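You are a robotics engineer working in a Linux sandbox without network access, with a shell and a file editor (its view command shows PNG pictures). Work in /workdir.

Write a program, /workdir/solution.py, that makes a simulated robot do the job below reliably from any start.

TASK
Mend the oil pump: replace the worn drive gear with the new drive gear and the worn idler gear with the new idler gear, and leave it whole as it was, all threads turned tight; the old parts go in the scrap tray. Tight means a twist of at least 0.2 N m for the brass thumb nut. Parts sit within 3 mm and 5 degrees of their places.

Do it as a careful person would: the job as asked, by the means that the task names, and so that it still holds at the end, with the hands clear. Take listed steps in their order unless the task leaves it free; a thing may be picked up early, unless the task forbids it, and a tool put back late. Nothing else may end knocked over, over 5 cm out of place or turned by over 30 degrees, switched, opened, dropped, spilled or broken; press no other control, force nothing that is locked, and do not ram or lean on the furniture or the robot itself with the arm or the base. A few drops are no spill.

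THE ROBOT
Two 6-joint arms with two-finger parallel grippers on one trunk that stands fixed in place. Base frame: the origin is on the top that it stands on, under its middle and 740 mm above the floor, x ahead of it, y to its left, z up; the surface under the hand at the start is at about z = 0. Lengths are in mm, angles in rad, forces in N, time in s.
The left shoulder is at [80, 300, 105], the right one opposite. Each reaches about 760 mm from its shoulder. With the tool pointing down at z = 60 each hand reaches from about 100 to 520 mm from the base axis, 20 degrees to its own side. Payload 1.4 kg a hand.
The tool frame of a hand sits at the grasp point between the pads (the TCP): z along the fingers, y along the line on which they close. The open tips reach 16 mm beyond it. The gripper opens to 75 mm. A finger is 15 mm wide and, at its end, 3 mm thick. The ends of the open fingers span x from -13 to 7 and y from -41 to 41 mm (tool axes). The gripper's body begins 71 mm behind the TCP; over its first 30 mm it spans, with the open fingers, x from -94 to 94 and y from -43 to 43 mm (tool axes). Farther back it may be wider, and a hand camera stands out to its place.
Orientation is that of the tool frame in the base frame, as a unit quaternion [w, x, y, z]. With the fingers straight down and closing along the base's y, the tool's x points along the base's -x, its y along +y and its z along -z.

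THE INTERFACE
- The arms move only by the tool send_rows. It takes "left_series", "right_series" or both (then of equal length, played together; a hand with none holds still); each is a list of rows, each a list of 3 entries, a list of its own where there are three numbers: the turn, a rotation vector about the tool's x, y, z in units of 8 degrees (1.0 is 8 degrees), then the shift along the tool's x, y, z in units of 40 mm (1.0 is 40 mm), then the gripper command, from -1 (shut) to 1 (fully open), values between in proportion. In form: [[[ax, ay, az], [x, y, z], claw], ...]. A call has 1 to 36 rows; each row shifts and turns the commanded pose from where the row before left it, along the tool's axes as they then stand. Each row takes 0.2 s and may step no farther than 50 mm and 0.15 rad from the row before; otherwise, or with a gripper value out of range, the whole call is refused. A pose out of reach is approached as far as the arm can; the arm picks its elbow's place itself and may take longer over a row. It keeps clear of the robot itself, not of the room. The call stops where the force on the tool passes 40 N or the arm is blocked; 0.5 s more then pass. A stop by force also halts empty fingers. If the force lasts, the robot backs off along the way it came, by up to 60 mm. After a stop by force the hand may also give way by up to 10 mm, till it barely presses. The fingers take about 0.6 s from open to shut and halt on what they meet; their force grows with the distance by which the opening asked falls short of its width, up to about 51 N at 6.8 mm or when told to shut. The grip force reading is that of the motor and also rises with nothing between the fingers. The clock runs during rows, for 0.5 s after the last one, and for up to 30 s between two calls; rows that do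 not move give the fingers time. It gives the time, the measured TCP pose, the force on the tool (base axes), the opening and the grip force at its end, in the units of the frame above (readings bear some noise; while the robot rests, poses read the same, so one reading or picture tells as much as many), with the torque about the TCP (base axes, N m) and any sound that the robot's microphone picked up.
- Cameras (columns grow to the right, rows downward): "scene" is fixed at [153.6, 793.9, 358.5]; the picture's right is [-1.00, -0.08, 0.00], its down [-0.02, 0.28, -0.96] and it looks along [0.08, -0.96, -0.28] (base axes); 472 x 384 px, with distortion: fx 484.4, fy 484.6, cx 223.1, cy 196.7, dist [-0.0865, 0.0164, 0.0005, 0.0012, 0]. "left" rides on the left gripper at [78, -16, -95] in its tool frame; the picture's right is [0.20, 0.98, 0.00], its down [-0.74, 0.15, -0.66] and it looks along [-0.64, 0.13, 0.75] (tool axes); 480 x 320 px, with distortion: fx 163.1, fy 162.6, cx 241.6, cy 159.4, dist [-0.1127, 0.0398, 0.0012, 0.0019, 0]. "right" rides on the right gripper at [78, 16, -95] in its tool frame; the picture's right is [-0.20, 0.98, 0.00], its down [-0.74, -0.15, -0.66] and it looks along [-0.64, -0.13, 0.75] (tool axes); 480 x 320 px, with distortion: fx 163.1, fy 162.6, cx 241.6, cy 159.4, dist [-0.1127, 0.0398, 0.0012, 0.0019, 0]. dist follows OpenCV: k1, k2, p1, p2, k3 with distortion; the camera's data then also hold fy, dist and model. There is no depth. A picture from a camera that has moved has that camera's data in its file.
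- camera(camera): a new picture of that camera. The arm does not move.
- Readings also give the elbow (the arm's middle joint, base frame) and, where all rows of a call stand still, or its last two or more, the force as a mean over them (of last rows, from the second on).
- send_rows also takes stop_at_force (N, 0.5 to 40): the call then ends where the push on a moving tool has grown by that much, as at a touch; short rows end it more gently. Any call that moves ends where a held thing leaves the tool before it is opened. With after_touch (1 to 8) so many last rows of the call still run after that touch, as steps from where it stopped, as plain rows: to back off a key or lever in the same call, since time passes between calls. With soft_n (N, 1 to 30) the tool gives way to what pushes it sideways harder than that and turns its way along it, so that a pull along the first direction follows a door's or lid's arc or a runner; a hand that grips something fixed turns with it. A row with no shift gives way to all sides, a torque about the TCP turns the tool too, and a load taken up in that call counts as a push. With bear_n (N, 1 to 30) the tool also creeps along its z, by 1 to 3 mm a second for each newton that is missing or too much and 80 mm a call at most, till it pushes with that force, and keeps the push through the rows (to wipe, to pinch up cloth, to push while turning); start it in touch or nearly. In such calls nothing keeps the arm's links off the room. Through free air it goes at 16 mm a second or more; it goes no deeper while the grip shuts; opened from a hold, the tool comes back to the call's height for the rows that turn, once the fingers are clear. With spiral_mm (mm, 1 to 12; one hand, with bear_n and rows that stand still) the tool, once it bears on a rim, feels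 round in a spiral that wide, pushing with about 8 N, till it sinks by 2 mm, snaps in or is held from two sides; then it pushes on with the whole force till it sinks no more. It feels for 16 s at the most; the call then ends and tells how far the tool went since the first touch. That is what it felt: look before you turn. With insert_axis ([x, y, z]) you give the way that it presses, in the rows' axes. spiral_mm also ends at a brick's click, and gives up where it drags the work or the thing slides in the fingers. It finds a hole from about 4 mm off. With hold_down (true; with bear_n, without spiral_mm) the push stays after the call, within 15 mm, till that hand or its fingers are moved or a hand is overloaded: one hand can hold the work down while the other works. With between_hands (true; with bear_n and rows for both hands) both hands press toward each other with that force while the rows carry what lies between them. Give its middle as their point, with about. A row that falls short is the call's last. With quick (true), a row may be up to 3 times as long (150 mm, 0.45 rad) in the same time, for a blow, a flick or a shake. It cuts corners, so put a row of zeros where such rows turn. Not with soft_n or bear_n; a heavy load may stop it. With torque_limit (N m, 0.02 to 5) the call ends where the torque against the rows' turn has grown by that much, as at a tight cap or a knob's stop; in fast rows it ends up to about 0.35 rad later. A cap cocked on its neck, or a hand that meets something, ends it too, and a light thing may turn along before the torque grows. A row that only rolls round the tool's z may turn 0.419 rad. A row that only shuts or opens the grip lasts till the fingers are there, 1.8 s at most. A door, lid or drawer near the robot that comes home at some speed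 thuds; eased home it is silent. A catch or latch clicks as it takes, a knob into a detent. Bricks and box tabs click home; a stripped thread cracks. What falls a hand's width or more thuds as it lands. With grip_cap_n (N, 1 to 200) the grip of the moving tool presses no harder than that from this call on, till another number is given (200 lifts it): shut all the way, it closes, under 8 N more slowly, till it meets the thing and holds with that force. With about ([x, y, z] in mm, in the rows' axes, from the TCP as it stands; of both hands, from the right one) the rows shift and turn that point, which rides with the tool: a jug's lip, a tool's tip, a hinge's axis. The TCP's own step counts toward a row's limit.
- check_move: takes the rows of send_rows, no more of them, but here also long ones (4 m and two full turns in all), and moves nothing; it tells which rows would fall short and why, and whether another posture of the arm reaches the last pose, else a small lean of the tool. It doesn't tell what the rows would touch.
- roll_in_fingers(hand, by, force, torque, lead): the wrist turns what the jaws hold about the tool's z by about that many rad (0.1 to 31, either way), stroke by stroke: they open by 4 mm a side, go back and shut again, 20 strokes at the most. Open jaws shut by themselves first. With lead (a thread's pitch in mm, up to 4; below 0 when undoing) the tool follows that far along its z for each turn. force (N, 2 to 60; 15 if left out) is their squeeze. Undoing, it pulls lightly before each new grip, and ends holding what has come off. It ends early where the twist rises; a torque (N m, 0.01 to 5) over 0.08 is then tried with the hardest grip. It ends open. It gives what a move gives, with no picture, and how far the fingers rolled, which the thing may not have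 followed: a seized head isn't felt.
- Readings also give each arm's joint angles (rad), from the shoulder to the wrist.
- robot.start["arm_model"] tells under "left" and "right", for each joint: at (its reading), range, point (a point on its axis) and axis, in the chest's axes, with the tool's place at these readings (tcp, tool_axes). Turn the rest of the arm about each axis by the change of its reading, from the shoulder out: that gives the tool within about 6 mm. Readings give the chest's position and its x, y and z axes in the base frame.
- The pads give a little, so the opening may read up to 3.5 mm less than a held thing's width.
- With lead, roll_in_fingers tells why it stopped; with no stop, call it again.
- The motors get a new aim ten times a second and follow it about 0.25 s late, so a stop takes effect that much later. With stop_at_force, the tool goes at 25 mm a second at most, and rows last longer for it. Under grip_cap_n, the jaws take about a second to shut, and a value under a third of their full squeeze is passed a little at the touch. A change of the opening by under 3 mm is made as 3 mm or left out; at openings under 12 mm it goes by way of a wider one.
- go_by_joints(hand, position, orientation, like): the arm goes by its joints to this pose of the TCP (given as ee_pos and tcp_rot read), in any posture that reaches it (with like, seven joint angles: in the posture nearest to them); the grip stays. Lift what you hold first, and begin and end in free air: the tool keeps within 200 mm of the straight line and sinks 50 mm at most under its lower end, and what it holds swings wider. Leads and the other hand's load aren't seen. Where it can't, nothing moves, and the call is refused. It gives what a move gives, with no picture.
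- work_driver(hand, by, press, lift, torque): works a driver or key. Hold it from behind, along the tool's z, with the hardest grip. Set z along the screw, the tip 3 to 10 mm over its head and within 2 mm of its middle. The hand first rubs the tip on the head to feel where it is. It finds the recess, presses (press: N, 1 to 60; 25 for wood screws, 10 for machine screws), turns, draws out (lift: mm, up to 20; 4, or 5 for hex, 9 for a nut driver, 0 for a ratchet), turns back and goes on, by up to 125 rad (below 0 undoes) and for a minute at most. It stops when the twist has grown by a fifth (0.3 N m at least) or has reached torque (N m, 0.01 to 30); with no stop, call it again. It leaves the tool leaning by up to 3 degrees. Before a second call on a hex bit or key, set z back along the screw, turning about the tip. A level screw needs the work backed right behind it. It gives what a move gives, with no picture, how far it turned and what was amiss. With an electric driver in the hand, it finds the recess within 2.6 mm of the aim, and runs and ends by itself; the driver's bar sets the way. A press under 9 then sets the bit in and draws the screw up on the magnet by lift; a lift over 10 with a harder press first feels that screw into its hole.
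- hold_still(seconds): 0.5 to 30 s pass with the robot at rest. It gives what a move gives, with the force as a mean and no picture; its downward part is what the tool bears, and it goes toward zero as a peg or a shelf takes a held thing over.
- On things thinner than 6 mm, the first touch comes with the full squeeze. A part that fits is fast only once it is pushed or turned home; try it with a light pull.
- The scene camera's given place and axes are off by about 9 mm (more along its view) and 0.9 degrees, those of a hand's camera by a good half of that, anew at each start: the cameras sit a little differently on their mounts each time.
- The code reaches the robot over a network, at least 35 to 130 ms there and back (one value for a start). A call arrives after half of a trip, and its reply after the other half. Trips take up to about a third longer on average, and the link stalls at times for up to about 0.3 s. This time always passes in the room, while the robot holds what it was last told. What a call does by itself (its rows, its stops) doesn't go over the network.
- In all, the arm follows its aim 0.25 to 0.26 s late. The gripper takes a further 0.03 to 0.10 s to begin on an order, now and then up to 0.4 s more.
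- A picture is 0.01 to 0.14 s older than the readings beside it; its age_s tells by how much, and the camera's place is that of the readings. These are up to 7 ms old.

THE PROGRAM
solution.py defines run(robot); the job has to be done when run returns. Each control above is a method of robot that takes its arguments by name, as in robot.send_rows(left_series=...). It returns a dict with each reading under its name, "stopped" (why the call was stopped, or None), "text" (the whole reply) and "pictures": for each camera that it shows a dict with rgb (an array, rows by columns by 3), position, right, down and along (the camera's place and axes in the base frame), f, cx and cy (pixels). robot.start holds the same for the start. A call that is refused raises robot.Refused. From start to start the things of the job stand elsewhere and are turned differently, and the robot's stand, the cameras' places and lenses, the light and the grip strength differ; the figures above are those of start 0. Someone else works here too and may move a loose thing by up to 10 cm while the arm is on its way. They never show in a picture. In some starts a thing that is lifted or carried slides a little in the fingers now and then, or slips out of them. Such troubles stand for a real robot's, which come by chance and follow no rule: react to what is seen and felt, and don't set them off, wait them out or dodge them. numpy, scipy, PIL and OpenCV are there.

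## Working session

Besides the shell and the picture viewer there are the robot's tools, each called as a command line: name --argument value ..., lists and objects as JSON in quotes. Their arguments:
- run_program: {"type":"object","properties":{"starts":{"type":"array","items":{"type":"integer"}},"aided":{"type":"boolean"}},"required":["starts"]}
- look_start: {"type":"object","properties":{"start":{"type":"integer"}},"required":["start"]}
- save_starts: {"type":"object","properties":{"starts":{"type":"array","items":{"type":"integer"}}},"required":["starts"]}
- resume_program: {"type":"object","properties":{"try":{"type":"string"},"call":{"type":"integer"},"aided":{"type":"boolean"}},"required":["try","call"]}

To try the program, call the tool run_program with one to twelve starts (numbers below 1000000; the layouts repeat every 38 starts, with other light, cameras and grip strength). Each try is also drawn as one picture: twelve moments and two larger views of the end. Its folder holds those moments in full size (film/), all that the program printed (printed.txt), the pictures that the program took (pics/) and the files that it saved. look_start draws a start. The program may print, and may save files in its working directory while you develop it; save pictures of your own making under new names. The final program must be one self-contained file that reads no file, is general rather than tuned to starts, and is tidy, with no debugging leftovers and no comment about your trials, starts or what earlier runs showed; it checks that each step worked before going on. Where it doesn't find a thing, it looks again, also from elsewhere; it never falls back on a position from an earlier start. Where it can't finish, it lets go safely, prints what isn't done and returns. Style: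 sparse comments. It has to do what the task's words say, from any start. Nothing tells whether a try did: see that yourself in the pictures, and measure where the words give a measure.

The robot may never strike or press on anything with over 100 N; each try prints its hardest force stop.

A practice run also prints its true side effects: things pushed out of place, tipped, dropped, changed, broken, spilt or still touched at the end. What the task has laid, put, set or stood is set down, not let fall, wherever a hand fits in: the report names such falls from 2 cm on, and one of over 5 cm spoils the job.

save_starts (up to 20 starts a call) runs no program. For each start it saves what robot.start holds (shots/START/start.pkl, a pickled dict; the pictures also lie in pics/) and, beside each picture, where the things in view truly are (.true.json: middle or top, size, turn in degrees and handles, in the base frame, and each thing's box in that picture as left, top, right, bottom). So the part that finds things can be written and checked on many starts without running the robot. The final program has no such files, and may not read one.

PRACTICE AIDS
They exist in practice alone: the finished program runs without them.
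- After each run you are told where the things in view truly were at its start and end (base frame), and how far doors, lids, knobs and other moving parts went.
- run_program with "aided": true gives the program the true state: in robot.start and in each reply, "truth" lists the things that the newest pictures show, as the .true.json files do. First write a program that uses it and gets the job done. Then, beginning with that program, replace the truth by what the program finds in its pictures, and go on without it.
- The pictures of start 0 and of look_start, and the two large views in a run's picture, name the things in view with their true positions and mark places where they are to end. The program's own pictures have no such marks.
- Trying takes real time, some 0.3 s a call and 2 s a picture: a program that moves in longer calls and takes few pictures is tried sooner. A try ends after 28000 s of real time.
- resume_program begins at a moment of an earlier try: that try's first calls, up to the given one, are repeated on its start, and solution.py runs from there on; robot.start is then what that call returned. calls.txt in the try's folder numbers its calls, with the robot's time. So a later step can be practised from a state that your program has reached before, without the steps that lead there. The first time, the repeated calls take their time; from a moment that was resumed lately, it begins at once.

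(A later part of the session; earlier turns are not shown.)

View /workdir/view/c.png

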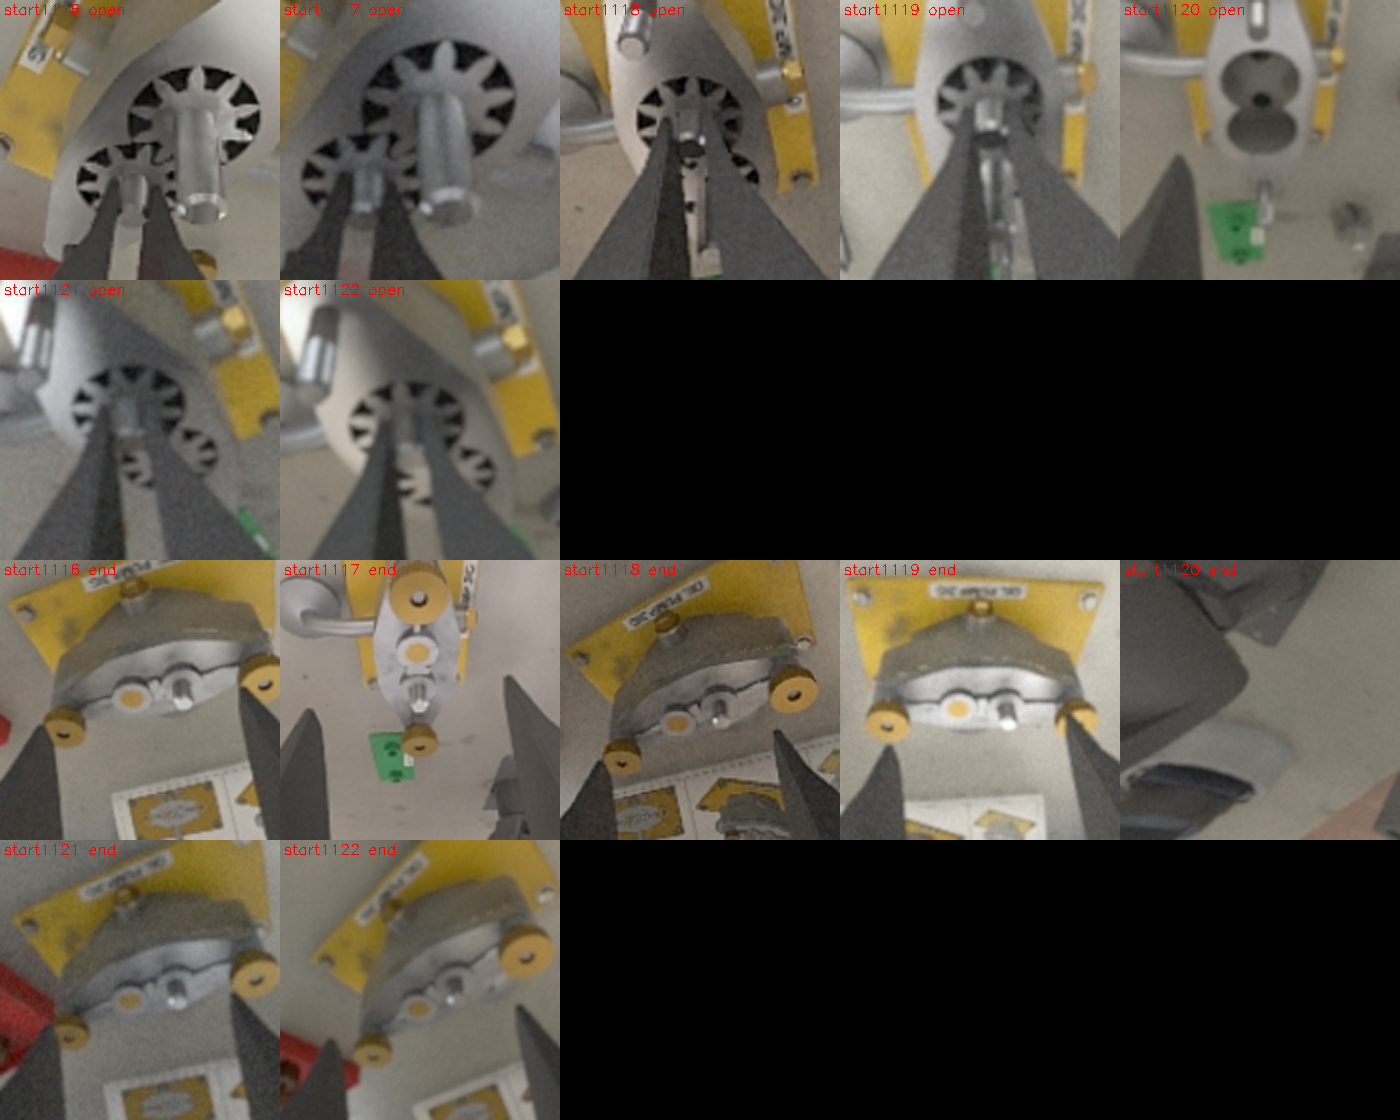

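```bash
cd /workdir; cat src/i_handling.py
```

```text
# ---------------------------------------------------------------- taking and putting

LEANS = (0.0, 0.2, 0.4)
ANY_LEAN = (0.0, 0.3, -0.3, 0.6, -0.6, 0.7, -0.7, 0.8, -0.8)


def turned_to(held, tilt):
    """The axes of a held thing once the tool leans from straight down just so far that the thing has this tilt."""
    axes = DOWN @ held[:3, :3]
    return rot(unit(np.cross(axes[:, 2], UP) + [0, 1e-6, 0]) * (tilt_of(axes) - tilt)) @ axes


def pinched(held, hold):
    """A thing's pose in the tool once the pads have centred it and, if it was only a little off, set it straight."""
    point, axis = apply(held, hold.height * UP), held[:3, 2]
    off = (axis[1] - np.clip(axis[1], -0.02, 0.02)) * (abs(axis[1]) < 0.2)
    return frame(point * [1, 0, 1], rot(np.cross(axis, [0, -off, 0]))) @ frame(-point) @ held


def cheapest(options):
    """The pair (cost, choice) of least cost; the choice is None if all are endless."""
    return min([(np.inf, None), *options], key=by_score)


class Handling(Finding):
    """Takes loose things up and sets them down."""

    def grasp_cost(self, thing, pose, grasp, backs=(3, 22)):
        tool = thing.tool(grasp, pose)
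        if clearance(carried(tool, hand_balls(grasp.hold.width + 4)), placed(thing.parts, pose)) < 0:
            return np.inf
        tools = [shifted(thing.tool(grasp, pose, back), max(-thing.floor(pose), 0) * UP) for back in backs]
        cost = self.cost(grasp.arm, tools, grasp.hold.opening, self.shapes(thing))
        if cost < np.inf:
            cost += 5 * self.screened(apply(pose, thing.cloud[::4]), tool @ grasp.arm.mount)
        return cost + abs(grasp.lean) + 0.4 * grasp.rise + 2 * abs(grasp.roll) + 4 * abs(grasp.skew)

    def allowed(self, thing, grasp):
        """Close by the robot, its own check has the last word on a grasp."""
        arm = grasp.arm
        if not self.cramped(arm, arm.solve(thing.tool(grasp))):
            return True
        self.use(arm)
        return arm.allows([thing.tool(grasp, back=back) for back in (90, 45, 20, self.leeway / 4 - 2)])

    def grasps(self, thing, pose, arms, leans, manners, allowed=lambda thing, grasp: True):
        """The ways (cost, grasp) to take a thing at a pose, best first."""
        found = []
        for way in itertools.product(arms, thing.turns(pose), leans):
            best = np.inf, None
            for grasp in (Grasp(*way, *manner) for manner in manners):
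                if best[0] > 3 + abs(grasp.lean):
                    cost = self.grasp_cost(thing, pose, grasp) + thing.setback(grasp, pose)
                    if cost < best[0] and allowed(thing, grasp):
                        best = cost, grasp
            found.append(best)
        return sorted((pair for pair in found if pair[1]), key=by_score)

    def at_hand(self, thing, leans, hold):
        """The ways to take a thing where it is."""
        return self.grasps(thing, thing.pose, self.arms, leans, list(thing.manners(hold, self.leeway)), self.allowed)

    def choose(self, thing, ways, after):
        """The grasp that suits best, with after(arm, the thing's pose in the tool) as the cost of what follows."""
        best, tried = (np.inf, None), set()
        for cost, grasp in ways:
            sort = grasp.arm, grasp.lean, grasp.turn * (len(thing.turns(thing.pose)) == 2)
            if sort not in tried and cost < best[0] - 0.5:
                tried.add(sort)
                best = cheapest([best, (cost + after(grasp.arm, inv(thing.tool(grasp)) @ thing.pose), grasp)])
        return best[1]

    def close_on(self, thing, grasp):
        """Brings the open fingers round a thing, looking on the way, and shuts them."""
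        arm = grasp.arm
        thing.failed.append((arm, thing.tool(grasp)))
        self.travel(arm, thing.tool(grasp, back=45))
        arm.grip(grasp.hold.opening)
        self.sight(arm, thing, 8)
        if self.grasp_cost(thing, thing.pose, grasp, [7]) == np.inf:
            raise Trouble(f"the {thing.name} needs another grasp")
        arm.relax()
        self.must(arm, arm.move(thing.tool(grasp, back=24), 8))
        self.sight(arm, thing, 4)
        for slack in np.array([1, 1.3, 1.8]) * (1.5 if thing.tilted else 1):
            arm.settle(thing.tool(grasp), (1.5 if thing.anchor is self.survey else 1.2) * slack, PINCH)
            self.sight(arm, thing, 2)
            if (np.abs(apply(inv(arm.pose) @ thing.tool(grasp), PINCH) - PINCH) < np.array([2, 3, 2.5]) * slack).all():
                break
        else:
            raise Trouble(f"cannot bring the fingers round the {thing.name}")
        self.must(arm, arm.grip(0.0))
        if abs(arm.width - grasp.hold.width + 0.5) > 3.5:
            self.miss(thing, f"the fingers did not close on the {thing.name}")
        thing.hold, thing.failed = grasp.hold, []

    def lift(self, arm, thing, height):
        """Lifts the thing that the fingers have closed on."""
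        arm.origin, anchor = arm.pose, thing.anchor
        thing.set(arm.pose @ pinched(inv(arm.pose) @ thing.pose, thing.hold), arm)
        arm.load, thing.misses = thing.weight, []
        done = arm.move(shifted(arm.pose, height * (UP if anchor or self.on_pump(thing) else self.way_up(arm))), 5)
        self.must(arm, True)
        if not done or anchor is self.survey and arm.pose[2, 3] - arm.origin[2, 3] < height - 9:
            self.let_go(arm, anchor, 30)
            raise Trouble(f"the {thing.name} is stuck")
        self.sight_held(arm.look())

    def take(self, thing, grasp):
        height = max(36, DECK + 8 - thing.floor(thing.pose)) if self.on_pump(thing) else 36 + 6 * thing.tilted
        self.close_on(thing, grasp)
        self.lift(grasp.arm, thing, height)
        return grasp.arm

    def fetch(self, thing, after, leans=LEANS, any_way_up=False):
        """Takes a thing up with a grasp that suits what follows. If there is none, rights it or hands it over."""
        @lru_cache
        def suits(arm, turn):
            tools = [thing.tool(Grasp(arm, turn, lean, thing.holds[0]), np.eye(4)) for lean in leans]
            return any(after(arm, inv(tool)) < np.inf for tool in tools)

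        for _ in range(7):
            if thing.lost:
                self.find(thing)
            if thing.tilted:
                grasp = any_way_up and self.choose(thing, self.at_hand(thing, ANY_LEAN[:5], thing.holds[-1]), after)
            else:
                grasp = self.choose(thing, self.at_hand(thing, leans, thing.holds[0]), after)
            if grasp:
                return self.take(thing, grasp)
            self.improve(thing, lambda arm, turn: suits(arm, turn * (thing.kind == "cover")), leans)
        raise Trouble(f"cannot get the {thing.name} ready")

    def improve(self, thing, *wishes):
        """Shifts a thing. If no grasp reaches it, clears its neighbours away, or allows less play, or pushes it out."""
        def crowds(other):
            loose = other.anchor is None and not other.lost and other not in (thing, self.tray)
            return loose and clearance(carried(other.pose, other.dots), thing.shapes) < 25

        if self.shift(thing, *wishes):
            return
        for other in filter(crowds, self.things):
            other.lose()  # it may have been knocked aside
            with suppress(Missing):
                self.find(other)
            if not crowds(other) or self.shift(other):
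                return
        thing.failed, self.used[:] = [], False
        self.set_leaflet_back(thing)
        if self.leeway < 24:
            self.leeway += 8
        elif thing.floor(thing.pose) < 12:
            self.push_out(thing)
        self.miss(thing, f"cannot reach the {thing.name}")

    def shift(self, thing, suits=lambda arm, turn: True, leans=LEANS):
        """Moves a thing to where it is better for a grasp that suits: more upright, or else turned, or nearer."""
        takers = [arm for arm in self.arms if suits(arm, 0.0) or suits(arm, np.pi)]
        at_hand = lru_cache(self.at_hand)
        plans = [(LEANS, 0.0, takers), (ANY_LEAN, 0.0, self.arms)]
        if thing.tilted:
            plans = [(ANY_LEAN, stage, arms) for stage in rad(thing.stages)
                     for arms in ([takers, self.arms] if len(takers) == 1 and stage < 0.5 else [self.arms])]
        for first, stage, arms in plans:
            def then(pose):
                stands, righting = tilt_of(pose) < 0.5, (-0.7 if thing.kind == "cover" else 0.7,)
                if stands:
                    pose = upright(pose[:3, 3] * [1, 1, 0], yaw_of(pose))
                ways = self.grasps(thing, pose, arms, leans[:2] if stands else righting, [thing.holds[:1]])
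                costs = [cost for cost, grasp in ways if arms is self.arms or suits(grasp.arm, grasp.turn)]
                return costs[0] if costs else np.inf if stands else 20

            def placing(arm, held):
                return self.placing(thing, arm, held, stage, [arm] + [each for each in arms if arm not in arms], then)

            ways = at_hand(thing, first, thing.holds[-1 if stage else 0])
            grasp = self.choose(thing, ways, lambda arm, held: placing(arm, held)[0])
            if grasp:
                arm = self.take(thing, grasp)
                self.put(arm, placing(arm, thing.local)[1])
                return True
        return False

    def pushes(self, thing):
        """The ways (cost, (arm, tool, step)) to push a thing toward free bench with the shut fingers."""
        shapes, space = self.shapes(thing), self.spots(thing, self.arms)[1].clip(None, 40)
        for heading in np.arange(16) * np.pi / 8:
            way = spin(heading)[:, 0]
            rooms = [clearance(carried(shifted(thing.pose, far * way), thing.dots), shapes) for far in (0, 10, 25, 40)]
            if min(rooms) < min(rooms[0], 4) - 1.5:
                continue
            gain = rooms[-1] + under(space, apply(thing.pose, thing.cloud) + 40 * way).mean()
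            for turn, tip, z in itertools.product(rad([90, 180, 270]), (0.0, 0.3, 0.6), (4, 11)):
                tool = pointing([*thing.place[:2], z], heading + turn)
                tool = nudged(tool, np.r_[0, 0, 0, tip * np.cross(UP, way)]) @ frame(-Finger.Z[0] * UP)
                while clearance(carried(tool, hand_balls(0)), thing.shapes) < 4:
                    tool = shifted(tool, -2 * way)
                tools = [tool, *(shifted(tool, by) for by in (22 * way, 45 * way, 45 * UP))]
                for arm in self.arms:
                    yield self.cost(arm, tools, 0, shapes) + tip + z / 20 - gain / 10, (arm, tool, 45 * way)

    def push_out(self, thing):
        _, push = cheapest(self.pushes(thing))
        if push is None:
            return
        (arm, tool, step), place = push, thing.place
        self.travel(arm, shifted(tool, 70 * UP))
        self.sight(arm, thing, 8)
        tool = shifted(tool, (thing.place - place) * [1, 1, 0])
        arm.grip(0.0)
        for by in (25 * UP, 0 * UP, step, 0.85 * step + 45 * UP):
            self.must(arm, arm.move(shifted(tool, by), 5))
        thing.set(shifted(thing.pose, step))

    def placing(self, thing, arm, held, tilt, arms, then=lambda pose: 0.0):
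        """The cost and the pose of the best way to set a held thing down on the bench at a tilt."""
        axes = turned_to(held, tilt)
        tool = thing.resting(np.zeros(3), axes) @ inv(held)
        if (carried(tool, hand_balls(OPEN)) @ [0, 0, 1, -1]).min() < 0:
            return np.inf, None
        (spots, space), shapes, best = self.spots(thing, arms), self.shapes(thing), (np.inf, None)
        opening = min(thing.holds[-1].opening + 12, OPEN)
        for rank, spot in enumerate(spots):
            options = []
            for turn in np.arange(-1.8, 1.9, 0.45):
                yaw = arm.bearing(spot) + turn + np.pi / 2 - np.arctan2(*tool[1::-1, 1])
                pose = thing.resting(spot, spin(yaw) @ axes)
                pose = shifted(pose, (spot - apply(thing.laying(pose, held)[1], thing.middle)) * [1, 1, 0])
                way, laid = thing.laying(pose, held)
                free = under(space, apply(laid, thing.cloud)).min()
                tools = [shifted(pose @ inv(held), z * UP) for z in (-14 if way else 1, 30)]
                tools += [shifted(at, 4 * UP) for at in way]
                if free > 6:
                    options.append((self.cost(arm, tools, opening, shapes) + 20 / free + 0.2 * rank, pose, laid))
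            for cost, pose, laid in sorted(options, key=by_score)[:4]:
                if cost < best[0] - 1:
                    best = cheapest([best, (cost + then(laid), pose)])
            if best[0] < np.inf and rank >= 2:
                break
        return best

    def park(self, arm):
        """Sets the held thing down on the bench, upright if the grasp allows, or else back where it was."""
        thing = self.held_by(arm)
        poses = (self.placing(thing, arm, thing.local, tilt, [arm])[1] for tilt in rad(thing.stages))
        self.put(arm, next((pose for pose in poses if pose is not None), arm.origin @ thing.local))

    def put(self, arm, pose, anchor=None):
        """Sets the held thing down at a pose, feeling for what it is to stand on."""
        thing = self.held_by(arm)
        if pose is None:
            raise Trouble(f"no place to set the {thing.name} down")

        def tool(rise):
            return shifted(pose @ inv(thing.local), rise * UP)

        self.used |= apart(pose[:3, 3]) < 25
        self.travel(arm, tool(36))
        self.sight_held(arm.look())
        self.must(arm, arm.move(tool(10), 8))
        for depth in (8, 14, 20, 26):
            self.must(arm, arm.press([tool(-depth)], 3))
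            if thing.pose[2, 3] - pose[2, 3] + depth > 5:
                break
        way, _ = thing.laying(thing.pose, thing.local)
        if way:
            arm.relax()
            try:
                arm.grip(0.0, grip_cap_n=5)
                arm.press(way, 5)
            finally:
                arm.grip(OPEN, grip_cap_n=200)
        self.let_go(arm, anchor, 40)
        if not thing.tilted:
            self.sight(arm, thing, 4)
        elif anchor is None:
            thing.lose()

    def let_go(self, arm, anchor, rise):
        thing, arm.load = self.held_by(arm), 0.0
        arm.relax()
        thing.set(thing.pose, anchor)
        arm.grip(min(thing.hold.opening + 12 * (anchor is None), OPEN))
        self.must(arm, arm.move(shifted(arm.pose, rise * UP), 6))
```

```bash
cd /workdir; cat src/e_parts.py
```

```text
# ---------------------------------------------------------------- the pump's parts

STUDS = (62.0, -62.0)
BORES = {"drive": 16.0, "idler": -16.0}
LENGTHS = {"drive": 68.0, "idler": 49.0}
GEAR_SEAT, DECK, NUT_SEAT, STUD_TOP = 35.0, 69.0, 87.2, 97.0
STUB, GEAR_FACE, TOOTH, PITCH = 10.0, 33.7, np.pi / 5, 1.25
BODY = hull(*(disc(27, 0, y) for y in BORES.values()), *(disc(12, 0, y) for y in STUDS))
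BOLTS = [(x, y) for x in (-38.55, 38.55) for y in (-83.35, 83.35)]


def pocket_rim(y):
    edges = rim(disc(19.15, 0, y), DECK, DARK_IN, 1.5)
    return edges[edges.points[:, 1] / y > 0.03]


def teeth():
    flank = np.array([[12.05, 2.5], [15.5, 2.0], [18.8, 0.75]])
    tooth = np.vstack([flank * [1, -1], flank[::-1]])
    outline = np.vstack([tooth @ spin(k * TOOTH)[:2, :2].T for k in range(10)])
    return Shape([(outline, STUB, GEAR_FACE, ANY)], spacing=1.2)


def shaft(length):
    return Shape([(disc(5.5), 0, STUB, ANY), (disc(5.5), GEAR_FACE, length - 0.7, ANY)], spacing=1.2)


PLATE = Shape([(box(-49.5, 49.5, -94.05, 94.05), 1.3, 7.9, YELLOW_IN)]
              + [(disc(5.5, *at), 8, 13, None) for at in BOLTS],
              [rim(box(-47.6, -37.05, -35.3, 35.3), 8.1, YELLOW_OUT)]
              + [rim(disc(7.47, *at), 9.15, YELLOW_OUT, 1.5) for at in BOLTS], spacing=2.5)
HOUSING = Shape([(BODY, 8, DECK, None), (box(-50, 0, -10, 10), 20, 44, None), (box(0, 80, -6, 6), 15, 44, None),
                 (disc(24, 75), 10, 16, None)] + [(disc(4, 0, y), DECK, STUD_TOP, None) for y in STUDS],
                [rim(BODY, DECK)] + [pocket_rim(y) for y in BORES.values()],
                [(disc(19.2, 0, y), GEAR_SEAT + STUB) for y in BORES.values()])
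PUMP = [(PLATE, np.eye(4)), (HOUSING, np.eye(4))]
COVER = [(Shape([(BODY, 0, 10.2, ANY)] + [(disc(12.4, 0, y), 10.2, 18.2, ANY) for y in BORES.values()]
                + [(disc(10.5, 0, y), 10.2, 18.2, ANY) for y in STUDS],
                [rim(disc(7.1, 0, BORES["idler"]), 18.5, YELLOW_IN, 1), rim(disc(6.1, 0, BORES["drive"]), 18.2, ANY, 1)]
                + [rim(disc(4.45, 0, y), z, ANY, 1) for y in STUDS for z in (-0.1, 18.2)]
                + [rim(disc(5.8, 0, y), -0.1, DARK_IN, 1) for y in BORES.values()], spacing=2.0), np.eye(4))]
PLUG = disc(4, 0, BORES["idler"])[::6]
NUT = [(Shape([(disc(13.55), 6.45, 16, BRASS)], [rim(disc(4), z, DARK_IN, 1) for z in (-0.1, 16)], spacing=1.2),
        np.eye(4)), (Shape([(disc(8), 0, 6.45, ANY)], spacing=1.2), np.eye(4))]
GEARS = {kind: [(teeth(), np.eye(4)), (shaft(length), np.eye(4))] for kind, length in LENGTHS.items()}


def placed(parts, pose):
    return [(shape, pose @ inner) for shape, inner in parts]


CLOSED = PUMP + placed(COVER, frame([0, 0, DECK]))
CLOSED += [part for y in STUDS for part in placed(NUT, frame([0, y, NUT_SEAT]))]
TRAY = [(Shape([(box(-75, 75, -65, 65), 0, 30, RED_IN)], holes=[(box(-70, 70, -60, 60), 4)], spacing=3.0), np.eye(4))]
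LEAFLET_SLOPE = 137 / 270
WHOLE_LEAFLET, LEAFLET = (  # the second leaves out the front foot, which is hard to make out
    [(Shape([(np.array([[x, 0], [205, 0], [150, 270], [137, 270], [x, x / LEAFLET_SLOPE]]), -220, 220, None)]),
      frame(axes=rot([np.pi / 2, 0, 0])))] for x in (1, 22))
POLE = [(Shape([(disc(54, -2), 0, 45, None), (disc(42, -2), 45, 80, None), (disc(30, -15), 80, 130, None),
                (disc(25, -40), 130, 250, None)]), np.eye(4))]
STAND = np.vstack([beads([-20, 0, 100], [-150, 0, 520], 42, 42)]
                  + [beads([60, side * 210, 0], [60, side * 390, 0], 52, 52) for side in (1, -1)])
PINCH = np.array([-1.0, 0.0, 7.0])

# height: over the foot, where the pads' point PINCH is put; short, along: the fingers stop short of it, or beside it
Hold = namedtuple("Hold", "height width opening short along", defaults=(0.0, 0.0))
BY_RIM, BY_SIDES, BY_BOSS = Hold(12.5, 27.0, 43.0), Hold(11.5, 54.0, OPEN), Hold(19.0, 24.8, 41.0, 0.0, BORES["idler"])
BY_SHAFT, BY_TEETH, BY_FACES = Hold(45.7, 11.0, 27.0), Hold(22.0, 37.0, 53.0), Hold(22.0, 23.7, 40.0, 15.5)

# rise: by so much the grip is shallower; roll, skew: about the axis of a thing that lies on its side, and across it
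Grasp = namedtuple("Grasp", "arm turn lean hold rise roll skew", defaults=(0.0, 0.0, 0.0))

# like: the least likeness at which it counts as seen; tilts: those at which it is looked for, first and then;
# stages: tilts at which it is set down on its way to upright; perches: where it can stand in the pump (y, z)
Kind = namedtuple("Kind", "parts holds weight like tilts stages perches")
ANY_TILT = range(15, 166, 15)
GEAR_TILTS = (0,), (*ANY_TILT, 180)
IN_POCKETS = list(itertools.product(BORES.values(), (GEAR_SEAT, DECK - STUB)))
ON_STUD = list(itertools.product(STUDS, (NUT_SEAT, 92, STUD_TOP)))
ON_STUDS = [(0, z) for z in (DECK, 78, 88, STUD_TOP)]
KINDS = {"nut": Kind(NUT, [BY_RIM], 0.6, 0.48, ((0, 180), ANY_TILT), (0, 22, 95, 105, 180), ON_STUD),
         "cover": Kind(COVER, [BY_SIDES], 2.0, 0.3, ((0,), (20, 40, 180), (140, 160)), (0, 74, 180), ON_STUDS),
         "drive": Kind(GEARS["drive"], [BY_SHAFT, BY_TEETH], 1.7, 0.19, GEAR_TILTS, (0, 88, 120), IN_POCKETS),
         "idler": Kind(GEARS["idler"], [BY_SHAFT, BY_TEETH], 1.6, 0.19, GEAR_TILTS, (0, 88, 120), IN_POCKETS),
         "tray": Kind(TRAY, [], 0.0, 0.45, (), (), [])}


class Thing:
    """A loose thing. Its pose is that of its foot and rides on an anchor (pump, tray or arm), if it has one."""

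    def __init__(self, name, kind, hue, seat=None):
        self.name, self.kind, self.hue, self.seat = name, kind, hue, seat
        vars(self).update(KINDS[kind]._asdict())
        self.cloud = np.vstack([shape.cloud for shape, _ in self.parts])
        self.dots = np.c_[self.cloud, np.zeros(len(self.cloud))]
        self.middle = np.array([0, 0, 22.0 if kind in GEARS else 10.0])
        self.phases = [upright([0, 0, 0], k * TOOTH / 3) for k in ((0, 1, -1) if kind in GEARS else [0])]
        self.anchor, self.local, self.lost = None, np.eye(4), True
        self.hold = None
        self.misses, self.failed, self.signs = [], [], np.zeros((2, 2))

    @property
    def pose(self):
        return self.local if self.anchor is None else self.anchor.pose @ self.local

    @property
    def place(self):
        return apply(self.pose, self.middle)

    @property
    def top(self):
        return apply(self.pose, self.cloud)[:, 2].max()

    @property
    def shapes(self):
        return placed(self.parts, self.pose)

    @property
    def tilted(self):
        return self.pose[2, 2] < 0.95

    @property
    def spacing(self):
        """The middles of two such things can't be closer than this."""
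        return 0.63 * self.holds[-1].width

    def set(self, pose, anchor=None):
        self.anchor, self.lost = anchor, False
        self.local = pose if anchor is None else inv(anchor.pose) @ pose

    def lose(self):
        self.set(self.pose)
        self.lost = True

    def overturned(self, pose):
        """The pose that looks much the same: the cover end for end, a gear or nut with its shaft the other way."""
        if self.kind == "cover":
            return pose @ upright([0, 0, 0], np.pi)
        body = self.parts[0][0]
        return pose @ frame((body.low[2] + body.high[2]) * UP, rot([np.pi, 0, 0]))

    def floor(self, pose):
        return apply(pose, self.cloud)[:, 2].min()

    def resting(self, place, axes):
        """The pose with these axes in which the middle is over a place and the lowest point level with it."""
        return frame([*(place[:2] - axes[:2] @ self.middle), place[2] - self.floor(frame(axes=axes))], axes)

    def lies(self, pose):
        return abs(pose[2, 2]) < 0.95 and self.kind != "cover"

    def turns(self, pose):
        return (0.0, np.pi) if self.lies(pose) or self.kind == "cover" else np.arange(16) * np.pi / 8

    def manners(self, hold, leeway):
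        """The holds, rises, rolls and skews with which it may be taken where it is."""
        body, slants = self.parts[0][0], [(0, 0)]
        if self.lies(self.pose):
            slants += [(roll, 0) for roll in (0.35, -0.35, 0.7, -0.7)]
            slants += [(0, skew) for skew in (0.4, -0.4, 0.8, -0.8) if leeway and hold is self.holds[-1]]
        play = (hold.opening - hold.width) * max(1 - leeway / 26, 0.45)
        for (roll, skew), rise in itertools.product(slants, (0, 4, 7) if self.tilted else [0]):
            width = hold.width * np.cos(skew) + (body.high - body.low)[2] * abs(np.sin(skew))
            yield Hold(hold.height, width, width + play), rise, roll, skew
        if hold is BY_TEETH and abs(self.pose[2, 2]) < 0.3:
            yield BY_FACES, 0, 0, np.pi / 2
        if hold is BY_SIDES and leeway:
            yield BY_BOSS, 0, 0, 0

    def tool(self, grasp, pose=None, back=0.0):
        """The tool's pose for a grasp, or drawn back from it. If the thing lies, turn and lean count to its foot."""
        pose, (_, turn, lean, hold, rise, roll, skew) = self.pose if pose is None else pose, grasp
        if self.kind == "cover" and pose[2, 2] < 0:  # off its middle, so that an end can swing past the palm
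            tool = pose @ frame(5 * UP, DOWN @ spin(turn + np.pi / 2)) @ pointing([-8 * np.sign(lean), 0, 0], 0, lean)
        elif self.kind == "cover":
            tool = pose @ pointing([0, hold.along, hold.height], turn + np.pi / 2, lean)
        elif self.lies(pose):
            heading = turn + skew + np.arctan2(*-pose[1::-1, 2])
            tool = pointing(apply(pose, hold.height * UP), heading, lean * np.cos(turn))
        else:
            tool = pointing(apply(pose, hold.height * UP), turn, lean)
        tool = nudged(tool, np.r_[0, 0, 0, roll * pose[:3, 2]]) @ frame(-PINCH - hold.short * UP)
        rise += max(self.floor(pose) + 2.5 - apply(tool, Finger.TIP)[:, 2].min(), 0)
        up = unit(UP - tool[2, 1] * tool[:3, 1])
        return shifted(tool, rise * up + back * unit(up - tool[:3, 2]))

    def laying(self, pose, held):
        """The tool's way by which a cover that is held on end swings down in the fingers, and its pose at the last."""
        if self.kind != "cover" or abs(pose[2, 2]) > 0.5:
            return [], pose
        cloud, tool, way = apply(pose, self.cloud), pose @ inv(held), []
        end, axis = cloud[cloud[:, 2].argmin()], unit(np.cross(pose[:3, 2], UP))
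        for share in np.linspace(0.2, 1, 5):
            swing = frame(end, rot(axis * share * (tilt_of(pose) - 0.12))) @ frame(-end)
            way.append(frame(apply(swing @ tool, PINCH), rot(-0.7 * share ** 2 * axis) @ tool[:3, :3]) @ frame(-PINCH))
        return way, swing @ pose

    def setback(self, grasp, pose):
        """The added cost of a grasp like one that has failed; endless once two have."""
        tool = self.tool(grasp, pose)
        count = sum(arm is grasp.arm and norm(gap(tool, failed) / np.repeat([80, 0.4], 3)) < 1
                    for arm, failed in self.failed)
        return 4 * count if count < 2 else np.inf
```

```bash
cd /workdir; ls runs | wc -l; grep -l "slipped out" runs/*/printed.txt | sed 's/.*start//;s/[^0-9].*//' | sort -u | wc -l; grep -l "gear slipped out" runs/*/printed.txt | sed 's/.*start//;s/[^0-9].*//' | sort -u | wc -l; for f in $(grep -l "cannot find" runs/*/printed.txt); do echo $f $(grep -m1 "cannot find" $f | cut -c1-110) $(grep -c "Not done" $f); done; ls runs | sed 's/.*start//;s/[^0-9].*//' | sort -u | wc -l; cat tools/build.py; ls tools exp | tr '\n' ' '
```

```text
266
63
36
runs/030_start12/printed.txt Trying to find the pump, the tray and the new gears: cannot find the new drive gear 1
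runs/033_start3/printed.txt Trying to fit the new drive gear: cannot find the new drive gear 1
runs/033_start4/printed.txt Trying to fit the new drive gear: cannot find the new drive gear 1
runs/034_start4/printed.txt Trying to scrap the worn idler gear: cannot find the worn idler gear 1
runs/036_start1000/printed.txt Trying to screw a thumb nut tight: cannot find the thumb nut 1
runs/040_start31/printed.txt Trying to scrap the worn drive gear: cannot find the worn drive gear 1
runs/048_start1015/printed.txt Trying to find the pump, the tray and the new gears: cannot find the new drive gear 1
runs/048_start1018/printed.txt Trying to find the pump, the tray and the new gears: cannot find the new idler gear 1
runs/084_start1120/printed.txt Trying to fit the new drive gear: cannot find the new drive gear 1
196
import glob,sys
src=''.join(open(f).read() for f in sorted(glob.glob('/workdir/src/*.py')))
open('/workdir/exp/sol.py','w').write(src)
if len(sys.argv)>1:
    if sys.argv[1]=='final': open('/workdir/solution.py','w').write(src)
    else: open('/workdir/solution.py','w').write(f"import sys\nsys.path.insert(0,'/workdir/exp')\n"+open(f'/workdir/exp/{sys.argv[1]}.py').read())
exp: __pycache__ dbg.py e1.py final_047.py final_053.py final_062.py final_071.py final_077.py final_081.py harness.py kin.py lib0.py lib1.py near.pkl nut_1037.pkl sol.py state_1020.pkl state_1022.pkl state_1037.pkl state_1041.pkl state_1072.pkl state_1081.pkl x1.py x10.py x11.py x12.py x13.py x14.py x15.py x16.py x17.py x2.py x3.py x4.py x5.py x6.py x7.py x8.py x9.py y.py y_allow.py y_boss.py y_case.py y_cover.py y_drop.py y_flip.py y_guard.py y_plain.py y_state.py y_state_old.py  tools: build.py carry.py cases.py cc.py dev.py ed.py gearcases.py layouts.py lg.py mc.py mcf.py mcm.py mcp.py mcw.py mcx.py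 near.py nuts.py pics.py pulls.py rec.py rec2.py refine.py replay.py sheet.py slips.py stock.py t1.py t2.py table.py track.py verify.py vt.py 
```

```bash
cd /workdir; cat src/j_job.py
```

```text
# ---------------------------------------------------------------- the job

TURNING = BY_RIM._replace(opening=41.0)


class Job(Handling):
    """The steps of the repair, each tried again after a mishap."""

    TRIES = 20

    def __init__(self, robot):
        super().__init__(robot)
        self.nuts = [Thing("thumb nut", "nut", yellow, frame([0, y, NUT_SEAT])) for y in STUDS]
        self.cover = Thing("cover", "cover", grey, frame([0, 0, DECK]))
        self.worn, self.new = ([Thing(f"{state} {kind} gear", kind, hue, frame([0, y, GEAR_SEAT]))
                                for kind, y in BORES.items()] for state, hue in (("worn", rusty), ("new", grey)))
        self.worn[0].seat = self.worn[0].seat @ upright([0, 0, 0], TOOTH / 2)
        self.things += [*self.nuts, self.cover, *self.worn, *self.new]

    def steps(self):
        return ([("find the pump, the tray and the new gears", self.take_stock, None)]
                + [("unscrew a thumb nut", self.unscrew, nut) for nut in self.nuts]
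                + [("take the cover off", self.uncover, self.cover)]
                + [(f"scrap the {gear.name}", self.scrap, gear) for gear in self.worn]
                + [(f"fit the {gear.name}", self.fit_gear, gear) for gear in self.new]
                + [("put the cover on", self.fit_cover, self.cover)]
                + [("screw a thumb nut tight", self.screw_on, nut) for nut in self.nuts]
                + [("see that the pump is whole", self.inspect, None)])

    def work(self):
        steps = self.steps()
        while steps and self.attempt(*steps[0]):
            steps.pop(0)
        self.attempt("clear the hands", self.withdraw, None)
        print("Not done: " + "; ".join(step[0] for step in steps) if steps else "The pump is mended.")

    def attempt(self, title, step, thing):
        self.leeway = 0.0
        for again in range(self.TRIES):
            try:
                if again:
                    self.recover()
                step(thing)
                return True
            except Exception as trouble:  # also a refused call, or a fit that breaks down
                print(f"Trying to {title}: {trouble}")
                if isinstance(trouble, Missing):
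                    break
        return False

    def recover(self):
        """Frees the working hand: it sets down what it holds, and rises."""
        arm = self.active
        if arm and self.held_by(arm):
            thing = self.held_by(arm)
            self.park(arm)
            thing.lose()
        elif arm:
            arm.grip(min(max(arm.width + 14, arm.opening), OPEN))
            arm.move(shifted(arm.pose, max(130 - arm.pose[2, 3], 0) * self.way_up(arm)), 10)

    def withdraw(self, _):
        self.recover()
        if self.active:
            self.cross(self.active, self.home(self.active))

    def inspect(self, _):
        for nut in self.nuts:
            if not self.seated(nut):
                self.screw_on(nut)
        self.check_down([self.cover, *self.nuts], self.look_at(self.survey.pose[:3, 3] + DECK * UP, 3, 170))

    def check_down(self, things, shots):
        """Goes on only if the shots show these things down in their places in the pump."""
        for shot in shots:
            self.sight_pump(shot, *things)
        for thing in things:
            fit = fit_edges(thing.pose, [view_of(shot, thing.parts, self.shapes(thing)) for shot in shots],
                            spread_of([1, 1, 3], 1.5))
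            if fit.support < 0.4 or norm(gap(self.survey.pose @ thing.seat, fit.pose)[:3]) > 2.5:
                thing.set(fit.pose, self.survey)
                raise Trouble(f"the {thing.name} is not down in its place")

    def take_stock(self, _):
        if not self.survey:
            for arm in self.arms:
                self.must(arm, arm.move(pointing([250, arm.chain.foot[1], 160], 0, -0.1)))
            for arm in self.arms:
                self.use(arm)
                if arm.find_mount() < 0.6:
                    print(f"The {arm.side} camera shows its fingers poorly.")
            shots = self.look_round()
            self.survey = survey_pump(self.arms, shots)
            if not self.survey:
                raise Trouble("cannot find the pump")
            for thing in (*self.nuts, self.cover, *self.worn):
                thing.set(self.survey.pose @ thing.seat, self.survey)
            self.leaflet = find_leaflet(shots)
            self.fixtures = POLE + [shape for pose in self.leaflet for shape in placed(LEAFLET, pose)]
            self.plain = (in_all(shots, 2, texture) < 0.45) & (in_all(shots, 2, colour) < 0.5)
            self.busy = blobs(in_all(shots, 15, texture), 14)
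            self.search([self.tray], shots)
            self.search(self.new, shots)
        for things in ([self.tray], self.new):
            if any(thing.lost for thing in things):
                self.find(*(thing for thing in things if thing.lost))
        self.sort_gears()

    def sort_gears(self):
        """Swaps the new gears' names if their shafts show that they were mixed up."""
        drive, idler = self.new
        long = [gear.signs[0].max() - gear.signs[1].max() for gear in self.new]
        mixed = long[0] < max(long[1], -0.1) and self.survey not in (drive.anchor, idler.anchor)
        if mixed:
            for key in ("anchor", "local", "lost", "hold"):
                vars(drive)[key], vars(idler)[key] = vars(idler)[key], vars(drive)[key]
            drive.signs, idler.signs = np.zeros((2, 2, 2))
        return mixed

    def cleared(self, thing):
        """Whether a thing is out of the pump. If it has come to lie on the pump, it is first moved away."""
        for _ in range(4):
            if thing.lost:
                self.find(thing)
            if thing.anchor is self.survey or not self.on_pump(thing):
                return thing.anchor is not self.survey
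            self.improve(thing)
        raise Trouble(f"cannot get the {thing.name} off the pump")

    # ------------------------------------------------------------ nuts

    def strokes(self, arm, nut):
        """The widest range of headings through which an arm can turn a nut on its stud."""
        seat, shapes = self.survey.pose @ nut.seat, self.shapes(nut)
        headings = arm.bearing(seat[:3, 3]) + np.arange(-2.2, 2.3, 0.2)
        costs = [self.cost(arm, [nut.tool(Grasp(arm, heading, 0, TURNING), seat, z) for z in (1, 16)],
                           TURNING.opening, shapes) for heading in headings]
        runs = [[heading for heading, _ in run] for fine, run in
                itertools.groupby(zip(headings, costs), lambda pair: pair[1] < 4) if fine]
        run = max(runs, key=len, default=[0.0])
        spare = max(run[-1] - run[0] - 3.6, 0) / 2
        return run[0] + spare, run[-1] - spare

    def arc(self, arm, nut, start, end, rise=0.0, rate=0.35):
        """Joint readings that roll the hand about a nut on its stud, from one heading to another."""
        path = [None]
        for share in np.linspace(0, 1, int(abs(end - start) / rate) + 2)[1:]:
            grasp = Grasp(arm, start + share * (end - start), 0, TURNING)
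            path.append(arm.solve(nut.tool(grasp, back=share * rise), path[-1]))
        return path[1:]

    def regrip(self, arm, nut, start, end, closed=0.0):
        arm.relax()
        path = self.arc(arm, nut, start, end, rate=0.4)
        self.must(arm, arm.follow([TURNING.opening, *path, path[-1], closed], ease=False, quick=True))
        if abs(arm.width - TURNING.width + 0.5) > 3.5:
            raise Trouble("the fingers did not close on the nut")

    def comes_off(self, arm):
        """A light pull on the nut in the fingers."""
        before = arm.pose
        self.must(arm, arm.press([shifted(before, 9 * UP)], 4))
        return arm.pose[2, 3] - before[2, 3] > 2.8

    def unscrew(self, nut):
        if self.cleared(nut):
            return
        ranges = {arm: self.strokes(arm, nut) for arm in self.arms}
        arm = max(self.arms, key=lambda each: np.ptp(ranges[each]) - each.reach(nut.pose[:3, 3]) / 150)
        low, high = ranges[arm]
        if high - low < 0.7:
            raise Trouble("no room to turn the nut")
        self.close_on(nut, Grasp(arm, (low + high) / 2, 0.0, TURNING))
        start, rise = (low + high) / 2, PITCH / (2 * np.pi)
        for _ in range(int(14 / rise / (high - low))):
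            self.must(arm, arm.follow(self.arc(arm, nut, start, high, (high - start) * rise), quick=True))
            nut.local = shifted(nut.local, (high - start) * rise * UP)
            if nut.local[2, 3] > NUT_SEAT + 5.5 and self.comes_off(arm):
                nut.local = shifted(nut.local, 6 * UP)
                self.lift(arm, nut, 18)
                return self.park(arm)
            start = low
            nut.local[2, 3] = min(nut.local[2, 3], STUD_TOP - 1.5)
            self.regrip(arm, nut, high, low)
        raise Trouble("the nut does not come off")

    def start_nut(self, nut):
        """Sets a nut on its stud and turns it till the thread holds. Returns the arm."""
        def after(arm, held):
            return 6 - np.ptp(self.strokes(arm, nut)) if np.ptp(self.strokes(arm, nut)) > 1.5 else np.inf

        arm = self.fetch(nut, after, (0.0,))
        low, high = self.strokes(arm, nut)

        def held():
            return shifted(nut.local, [nearer, 0, 0])

        def tool(z, heading=high, shift=0):
            yaw = yaw_of(pointing([0, 0, 0], heading) @ nut.local)
            return upright(apply(self.survey.pose, [0, nut.seat[1, 3], z]) + shift, yaw) @ inv(held())

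        nearer = 0.0
        self.travel(arm, tool(118))
        self.look_over(arm)
        arm.relax()
        for nearer in (1.0, 2.8, -0.8, 1.0, -2.8):  # a picture tells poorly how far the nut is from the camera
            self.must(arm, arm.move(tool(107), 8))
            self.look_over(arm)
            shift = arm.settle(tool(100), 0.7, held()[:3, 3])
            self.must(arm, arm.press([tool(91, high, shift)]))
            path = [arm.q]
            for heading in np.linspace(high, low, int((high - low) / 0.14) + 2)[1:]:
                path.append(arm.solve(tool(91.5, heading, shift), path[-1]))
            self.must(arm, arm.follow(path[1:], ease=False))
            if not self.comes_off(arm):
                arm.load, height = 0.0, STUD_TOP - 2 - PITCH * (high - low) / (2 * np.pi)
                nut.set(self.survey.pose @ frame([0, nut.seat[1, 3], height]), self.survey)
                arm.relax()
                return arm
            self.must(arm, arm.move(tool(107, low), 8))
        raise Trouble("the nut does not take the thread")

    def screw_on(self, nut):
        if nut.lost:
            self.find(nut)
        if nut.anchor is self.survey and self.over_seat(nut)[2, 3] < -3.5:  # only upside down does its rim sit so low
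            nut.signs = np.array([[0, 2.0], [0, 2.0]])
            self.unscrew(nut)
        if nut.anchor is self.survey:
            arm = max(self.arms, key=lambda each: np.ptp(self.strokes(each, nut)))
            low, high = self.strokes(arm, nut)
            self.close_on(nut, Grasp(arm, low, 0.0, TURNING))
        else:
            arm = self.start_nut(nut)
            low, high = self.strokes(arm, nut)
        sink = PITCH * (high - low) / (2 * np.pi)
        for _ in range(int(12 / sink)):
            self.regrip(arm, nut, low, high, TURNING.width - 4.5)  # so light that the pads slip once the nut is down
            self.must(arm, arm.follow(self.arc(arm, nut, high, low, -sink, 0.25), ease=False, quick=True))
            nut.local[2, 3] = max(nut.local[2, 3] - sink, NUT_SEAT)
            down = arm.twist > 0.13 or nut.local[2, 3] == NUT_SEAT
            if down and self.tighten(arm, nut, low, min(low + 1.5, high)):
                return
        raise Trouble("the nut does not come tight")

    def tighten(self, arm, nut, low, high):
        """Turns a nut on in small steps till the twist is well over what is asked."""
        self.regrip(arm, nut, low, high)
        twists = []
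        for q in self.arc(arm, nut, high, low, rate=0.1):
            self.must(arm, arm.follow([q], ease=False))
            twists.append(arm.twist)
            if twists[-1] > 0.45 or len(twists) > 3 and min(twists[-4:]) > 0.33:
                print(f"A thumb nut is tight: the twist reads {twists[-1]:.2f} N m.")
                arm.grip(TURNING.opening)
                self.must(arm, arm.move(shifted(arm.pose, 25 * UP), 8))
                nut.local = nut.seat.copy()
                return True
        return False

    # ------------------------------------------------------------ cover and gears

    def look_over(self, arm):
        shot = self.sight_pump(arm.look())
        self.sight_held(shot)
        if shot.support < 0.3:
            raise Trouble(f"the {arm.side} camera cannot make out the pump")

    def over_seat(self, thing):
        """A held thing's pose from its seat."""
        return inv(self.survey.pose @ thing.seat) @ thing.pose

    def seated(self, thing):
        """Whether a thing is in its place in the pump. Looks for it if it is lost."""
        if thing.lost:
            self.find(thing)
        return thing.anchor is self.survey and norm(self.over_seat(thing)[:3, 3]) < 2.5

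    def uncover(self, cover):
        if not self.cleared(cover):
            self.park(self.fetch(cover, lambda arm, held: self.placing(cover, arm, held, 0.0, [arm])[0]))

    def scrap(self, gear):
        def placing(arm, held):
            options, shapes = [], self.shapes(gear)
            axes = turned_to(held, 0.0 if tilt_of(DOWN @ held[:3, :3]) < 0.5 else np.pi / 2)
            heading = np.arctan2(*(axes @ held[:3, :3].T)[1::-1, 1]) - np.pi / 2
            for x, y, turn in itertools.product((-30, 30), (-18, 18), (-0.8, 0, 0.8)):
                place = apply(self.tray.pose, [x, y, 4])
                pose = gear.resting(place, spin(arm.bearing(place) + turn - heading) @ axes)
                room = clearance(carried(pose, gear.dots),
                                 [shape for other in self.worn if other.anchor is self.tray for shape in other.shapes])
                wall = (np.abs(apply(inv(self.tray.pose) @ pose, gear.cloud)[:, :2]) - (62, 52)).max()
                cost = self.cost(arm, [pose @ inv(held)], 54 if axes[2, 2] < 0.9 else 35, shapes)
                options.append((cost + (40 - room) / 5 + max(wall, 0), pose))
            return cheapest(options)

        if self.tray.lost:
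            self.find(self.tray)
        if gear.lost:
            self.find(gear)
        if gear.anchor is not self.tray:
            arm = self.fetch(gear, lambda arm, held: placing(arm, held)[0], any_way_up=True)
            pose = placing(arm, gear.local)[1]
            if pose is not None:
                self.travel(arm, shifted(pose @ inv(gear.local), 80 * UP))
                self.sight(arm, self.tray, 10)
            self.put(arm, placing(arm, gear.local)[1], self.tray)

    def fit_gear(self, gear):
        """Puts a gear in tipped, so that one side of the pocket's rim guides it, with its teeth in the other's gaps."""
        out = np.array([0, np.sign(gear.seat[1, 3]), 0])
        mates = [yaw_of(other.local) for other in self.new if other.anchor is self.survey and other is not gear]
        phase = TOOTH / 2 - sum(mates)

        def tool(held, yaw, z, aside=0.0, tip=0.0):
            face = frame([0, gear.seat[1, 3], DECK + z] + aside * out, rot(np.cross(UP, out) * tip) @ spin(yaw))
            return self.survey.pose @ face @ frame(-STUB * UP) @ inv(held)

        def best_yaw(arm, held):
            ways = [(yaw, [tool(held, yaw, 6, -4, 0.105), tool(held, yaw, -10), tool(held, yaw, -20)])
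                    for yaw in phase + TOOTH * np.arange(10)]
            return min((self.cost(arm, way, BY_SHAFT.opening, self.shapes(gear)), yaw) for yaw, way in ways)

        if self.seated(gear):
            return
        arm = self.fetch(gear, lambda arm, held: best_yaw(arm, held)[0])
        if self.sort_gears():
            raise Trouble("this is the other gear")
        yaw, shift = best_yaw(arm, gear.local)[1], np.zeros(3)

        def at(*place):
            return shifted(tool(gear.local, yaw + twist, *place), shift)

        twist = 0.0
        self.travel(arm, at(55))
        self.look_over(arm)
        self.must(arm, arm.move(at(25), 10))
        arm.relax()
        self.look_over(arm)
        for twist in (0.0, 0.0, 0.08, -0.08, 0.16, -0.16, 0.3):
            shift = np.zeros(3)
            self.must(arm, arm.move(at(14, -4, 0.105), 6))
            self.look_over(arm)
            shift = arm.settle(at(6, -4, 0.105), 1.2, apply(gear.local, STUB * UP)) * [1, 1, 0.5]
            self.must(arm, arm.press([at(-2.5, -4, 0.105)]))
            self.must(arm, arm.press([at(-3.5, 4, 0.105)], 1.5))
            self.must(arm, arm.press([at(-10, 1.5)], 1.5))
            if self.over_seat(gear)[2, 3] < 20:
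                self.must(arm, arm.press([at(-31)], 3))
            arm.relax()
            if self.over_seat(gear)[2, 3] < 3:
                self.look_over(arm)
                turned = yaw_of(self.over_seat(gear))
                self.let_go(arm, self.survey, 30)
                gear.local = gear.seat @ upright([0, 0, 0], turned)
                return
            self.must(arm, arm.move(at(8), 4))
        raise Trouble(f"the {gear.name} does not go in")

    def fit_cover(self, cover):
        def tool(held, z):
            return self.survey.pose @ frame(z * UP) @ inv(held)

        def after(arm, held):
            return self.cost(arm, [tool(held, z) for z in (DECK + 3, 108)], OPEN, self.shapes(cover))

        if self.seated(cover):
            return
        arm = self.fetch(cover, after)
        self.travel(arm, tool(cover.local, 125))
        self.look_over(arm)
        arm.relax()
        for _ in range(6):
            self.must(arm, arm.move(tool(cover.local, 113), 5))
            self.look_over(arm)
            shift = arm.settle(tool(cover.local, 106), 0.7, cover.local[:3, 3])
            self.must(arm, arm.press([shifted(tool(cover.local, 90), shift)]))
            if self.over_seat(cover)[2, 3] < 25:
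                self.must(arm, arm.press([shifted(tool(cover.local, DECK - 6), shift)], 3))
            arm.relax()
            if self.over_seat(cover)[2, 3] < 8:  # the fingertips may reach the housing first
                self.let_go(arm, self.survey, 45)
                cover.local = cover.seat.copy()
                return self.check_down([cover], [arm.look()])
        raise Trouble("the cover does not go on")


def run(robot):
    Job(robot).work()
```

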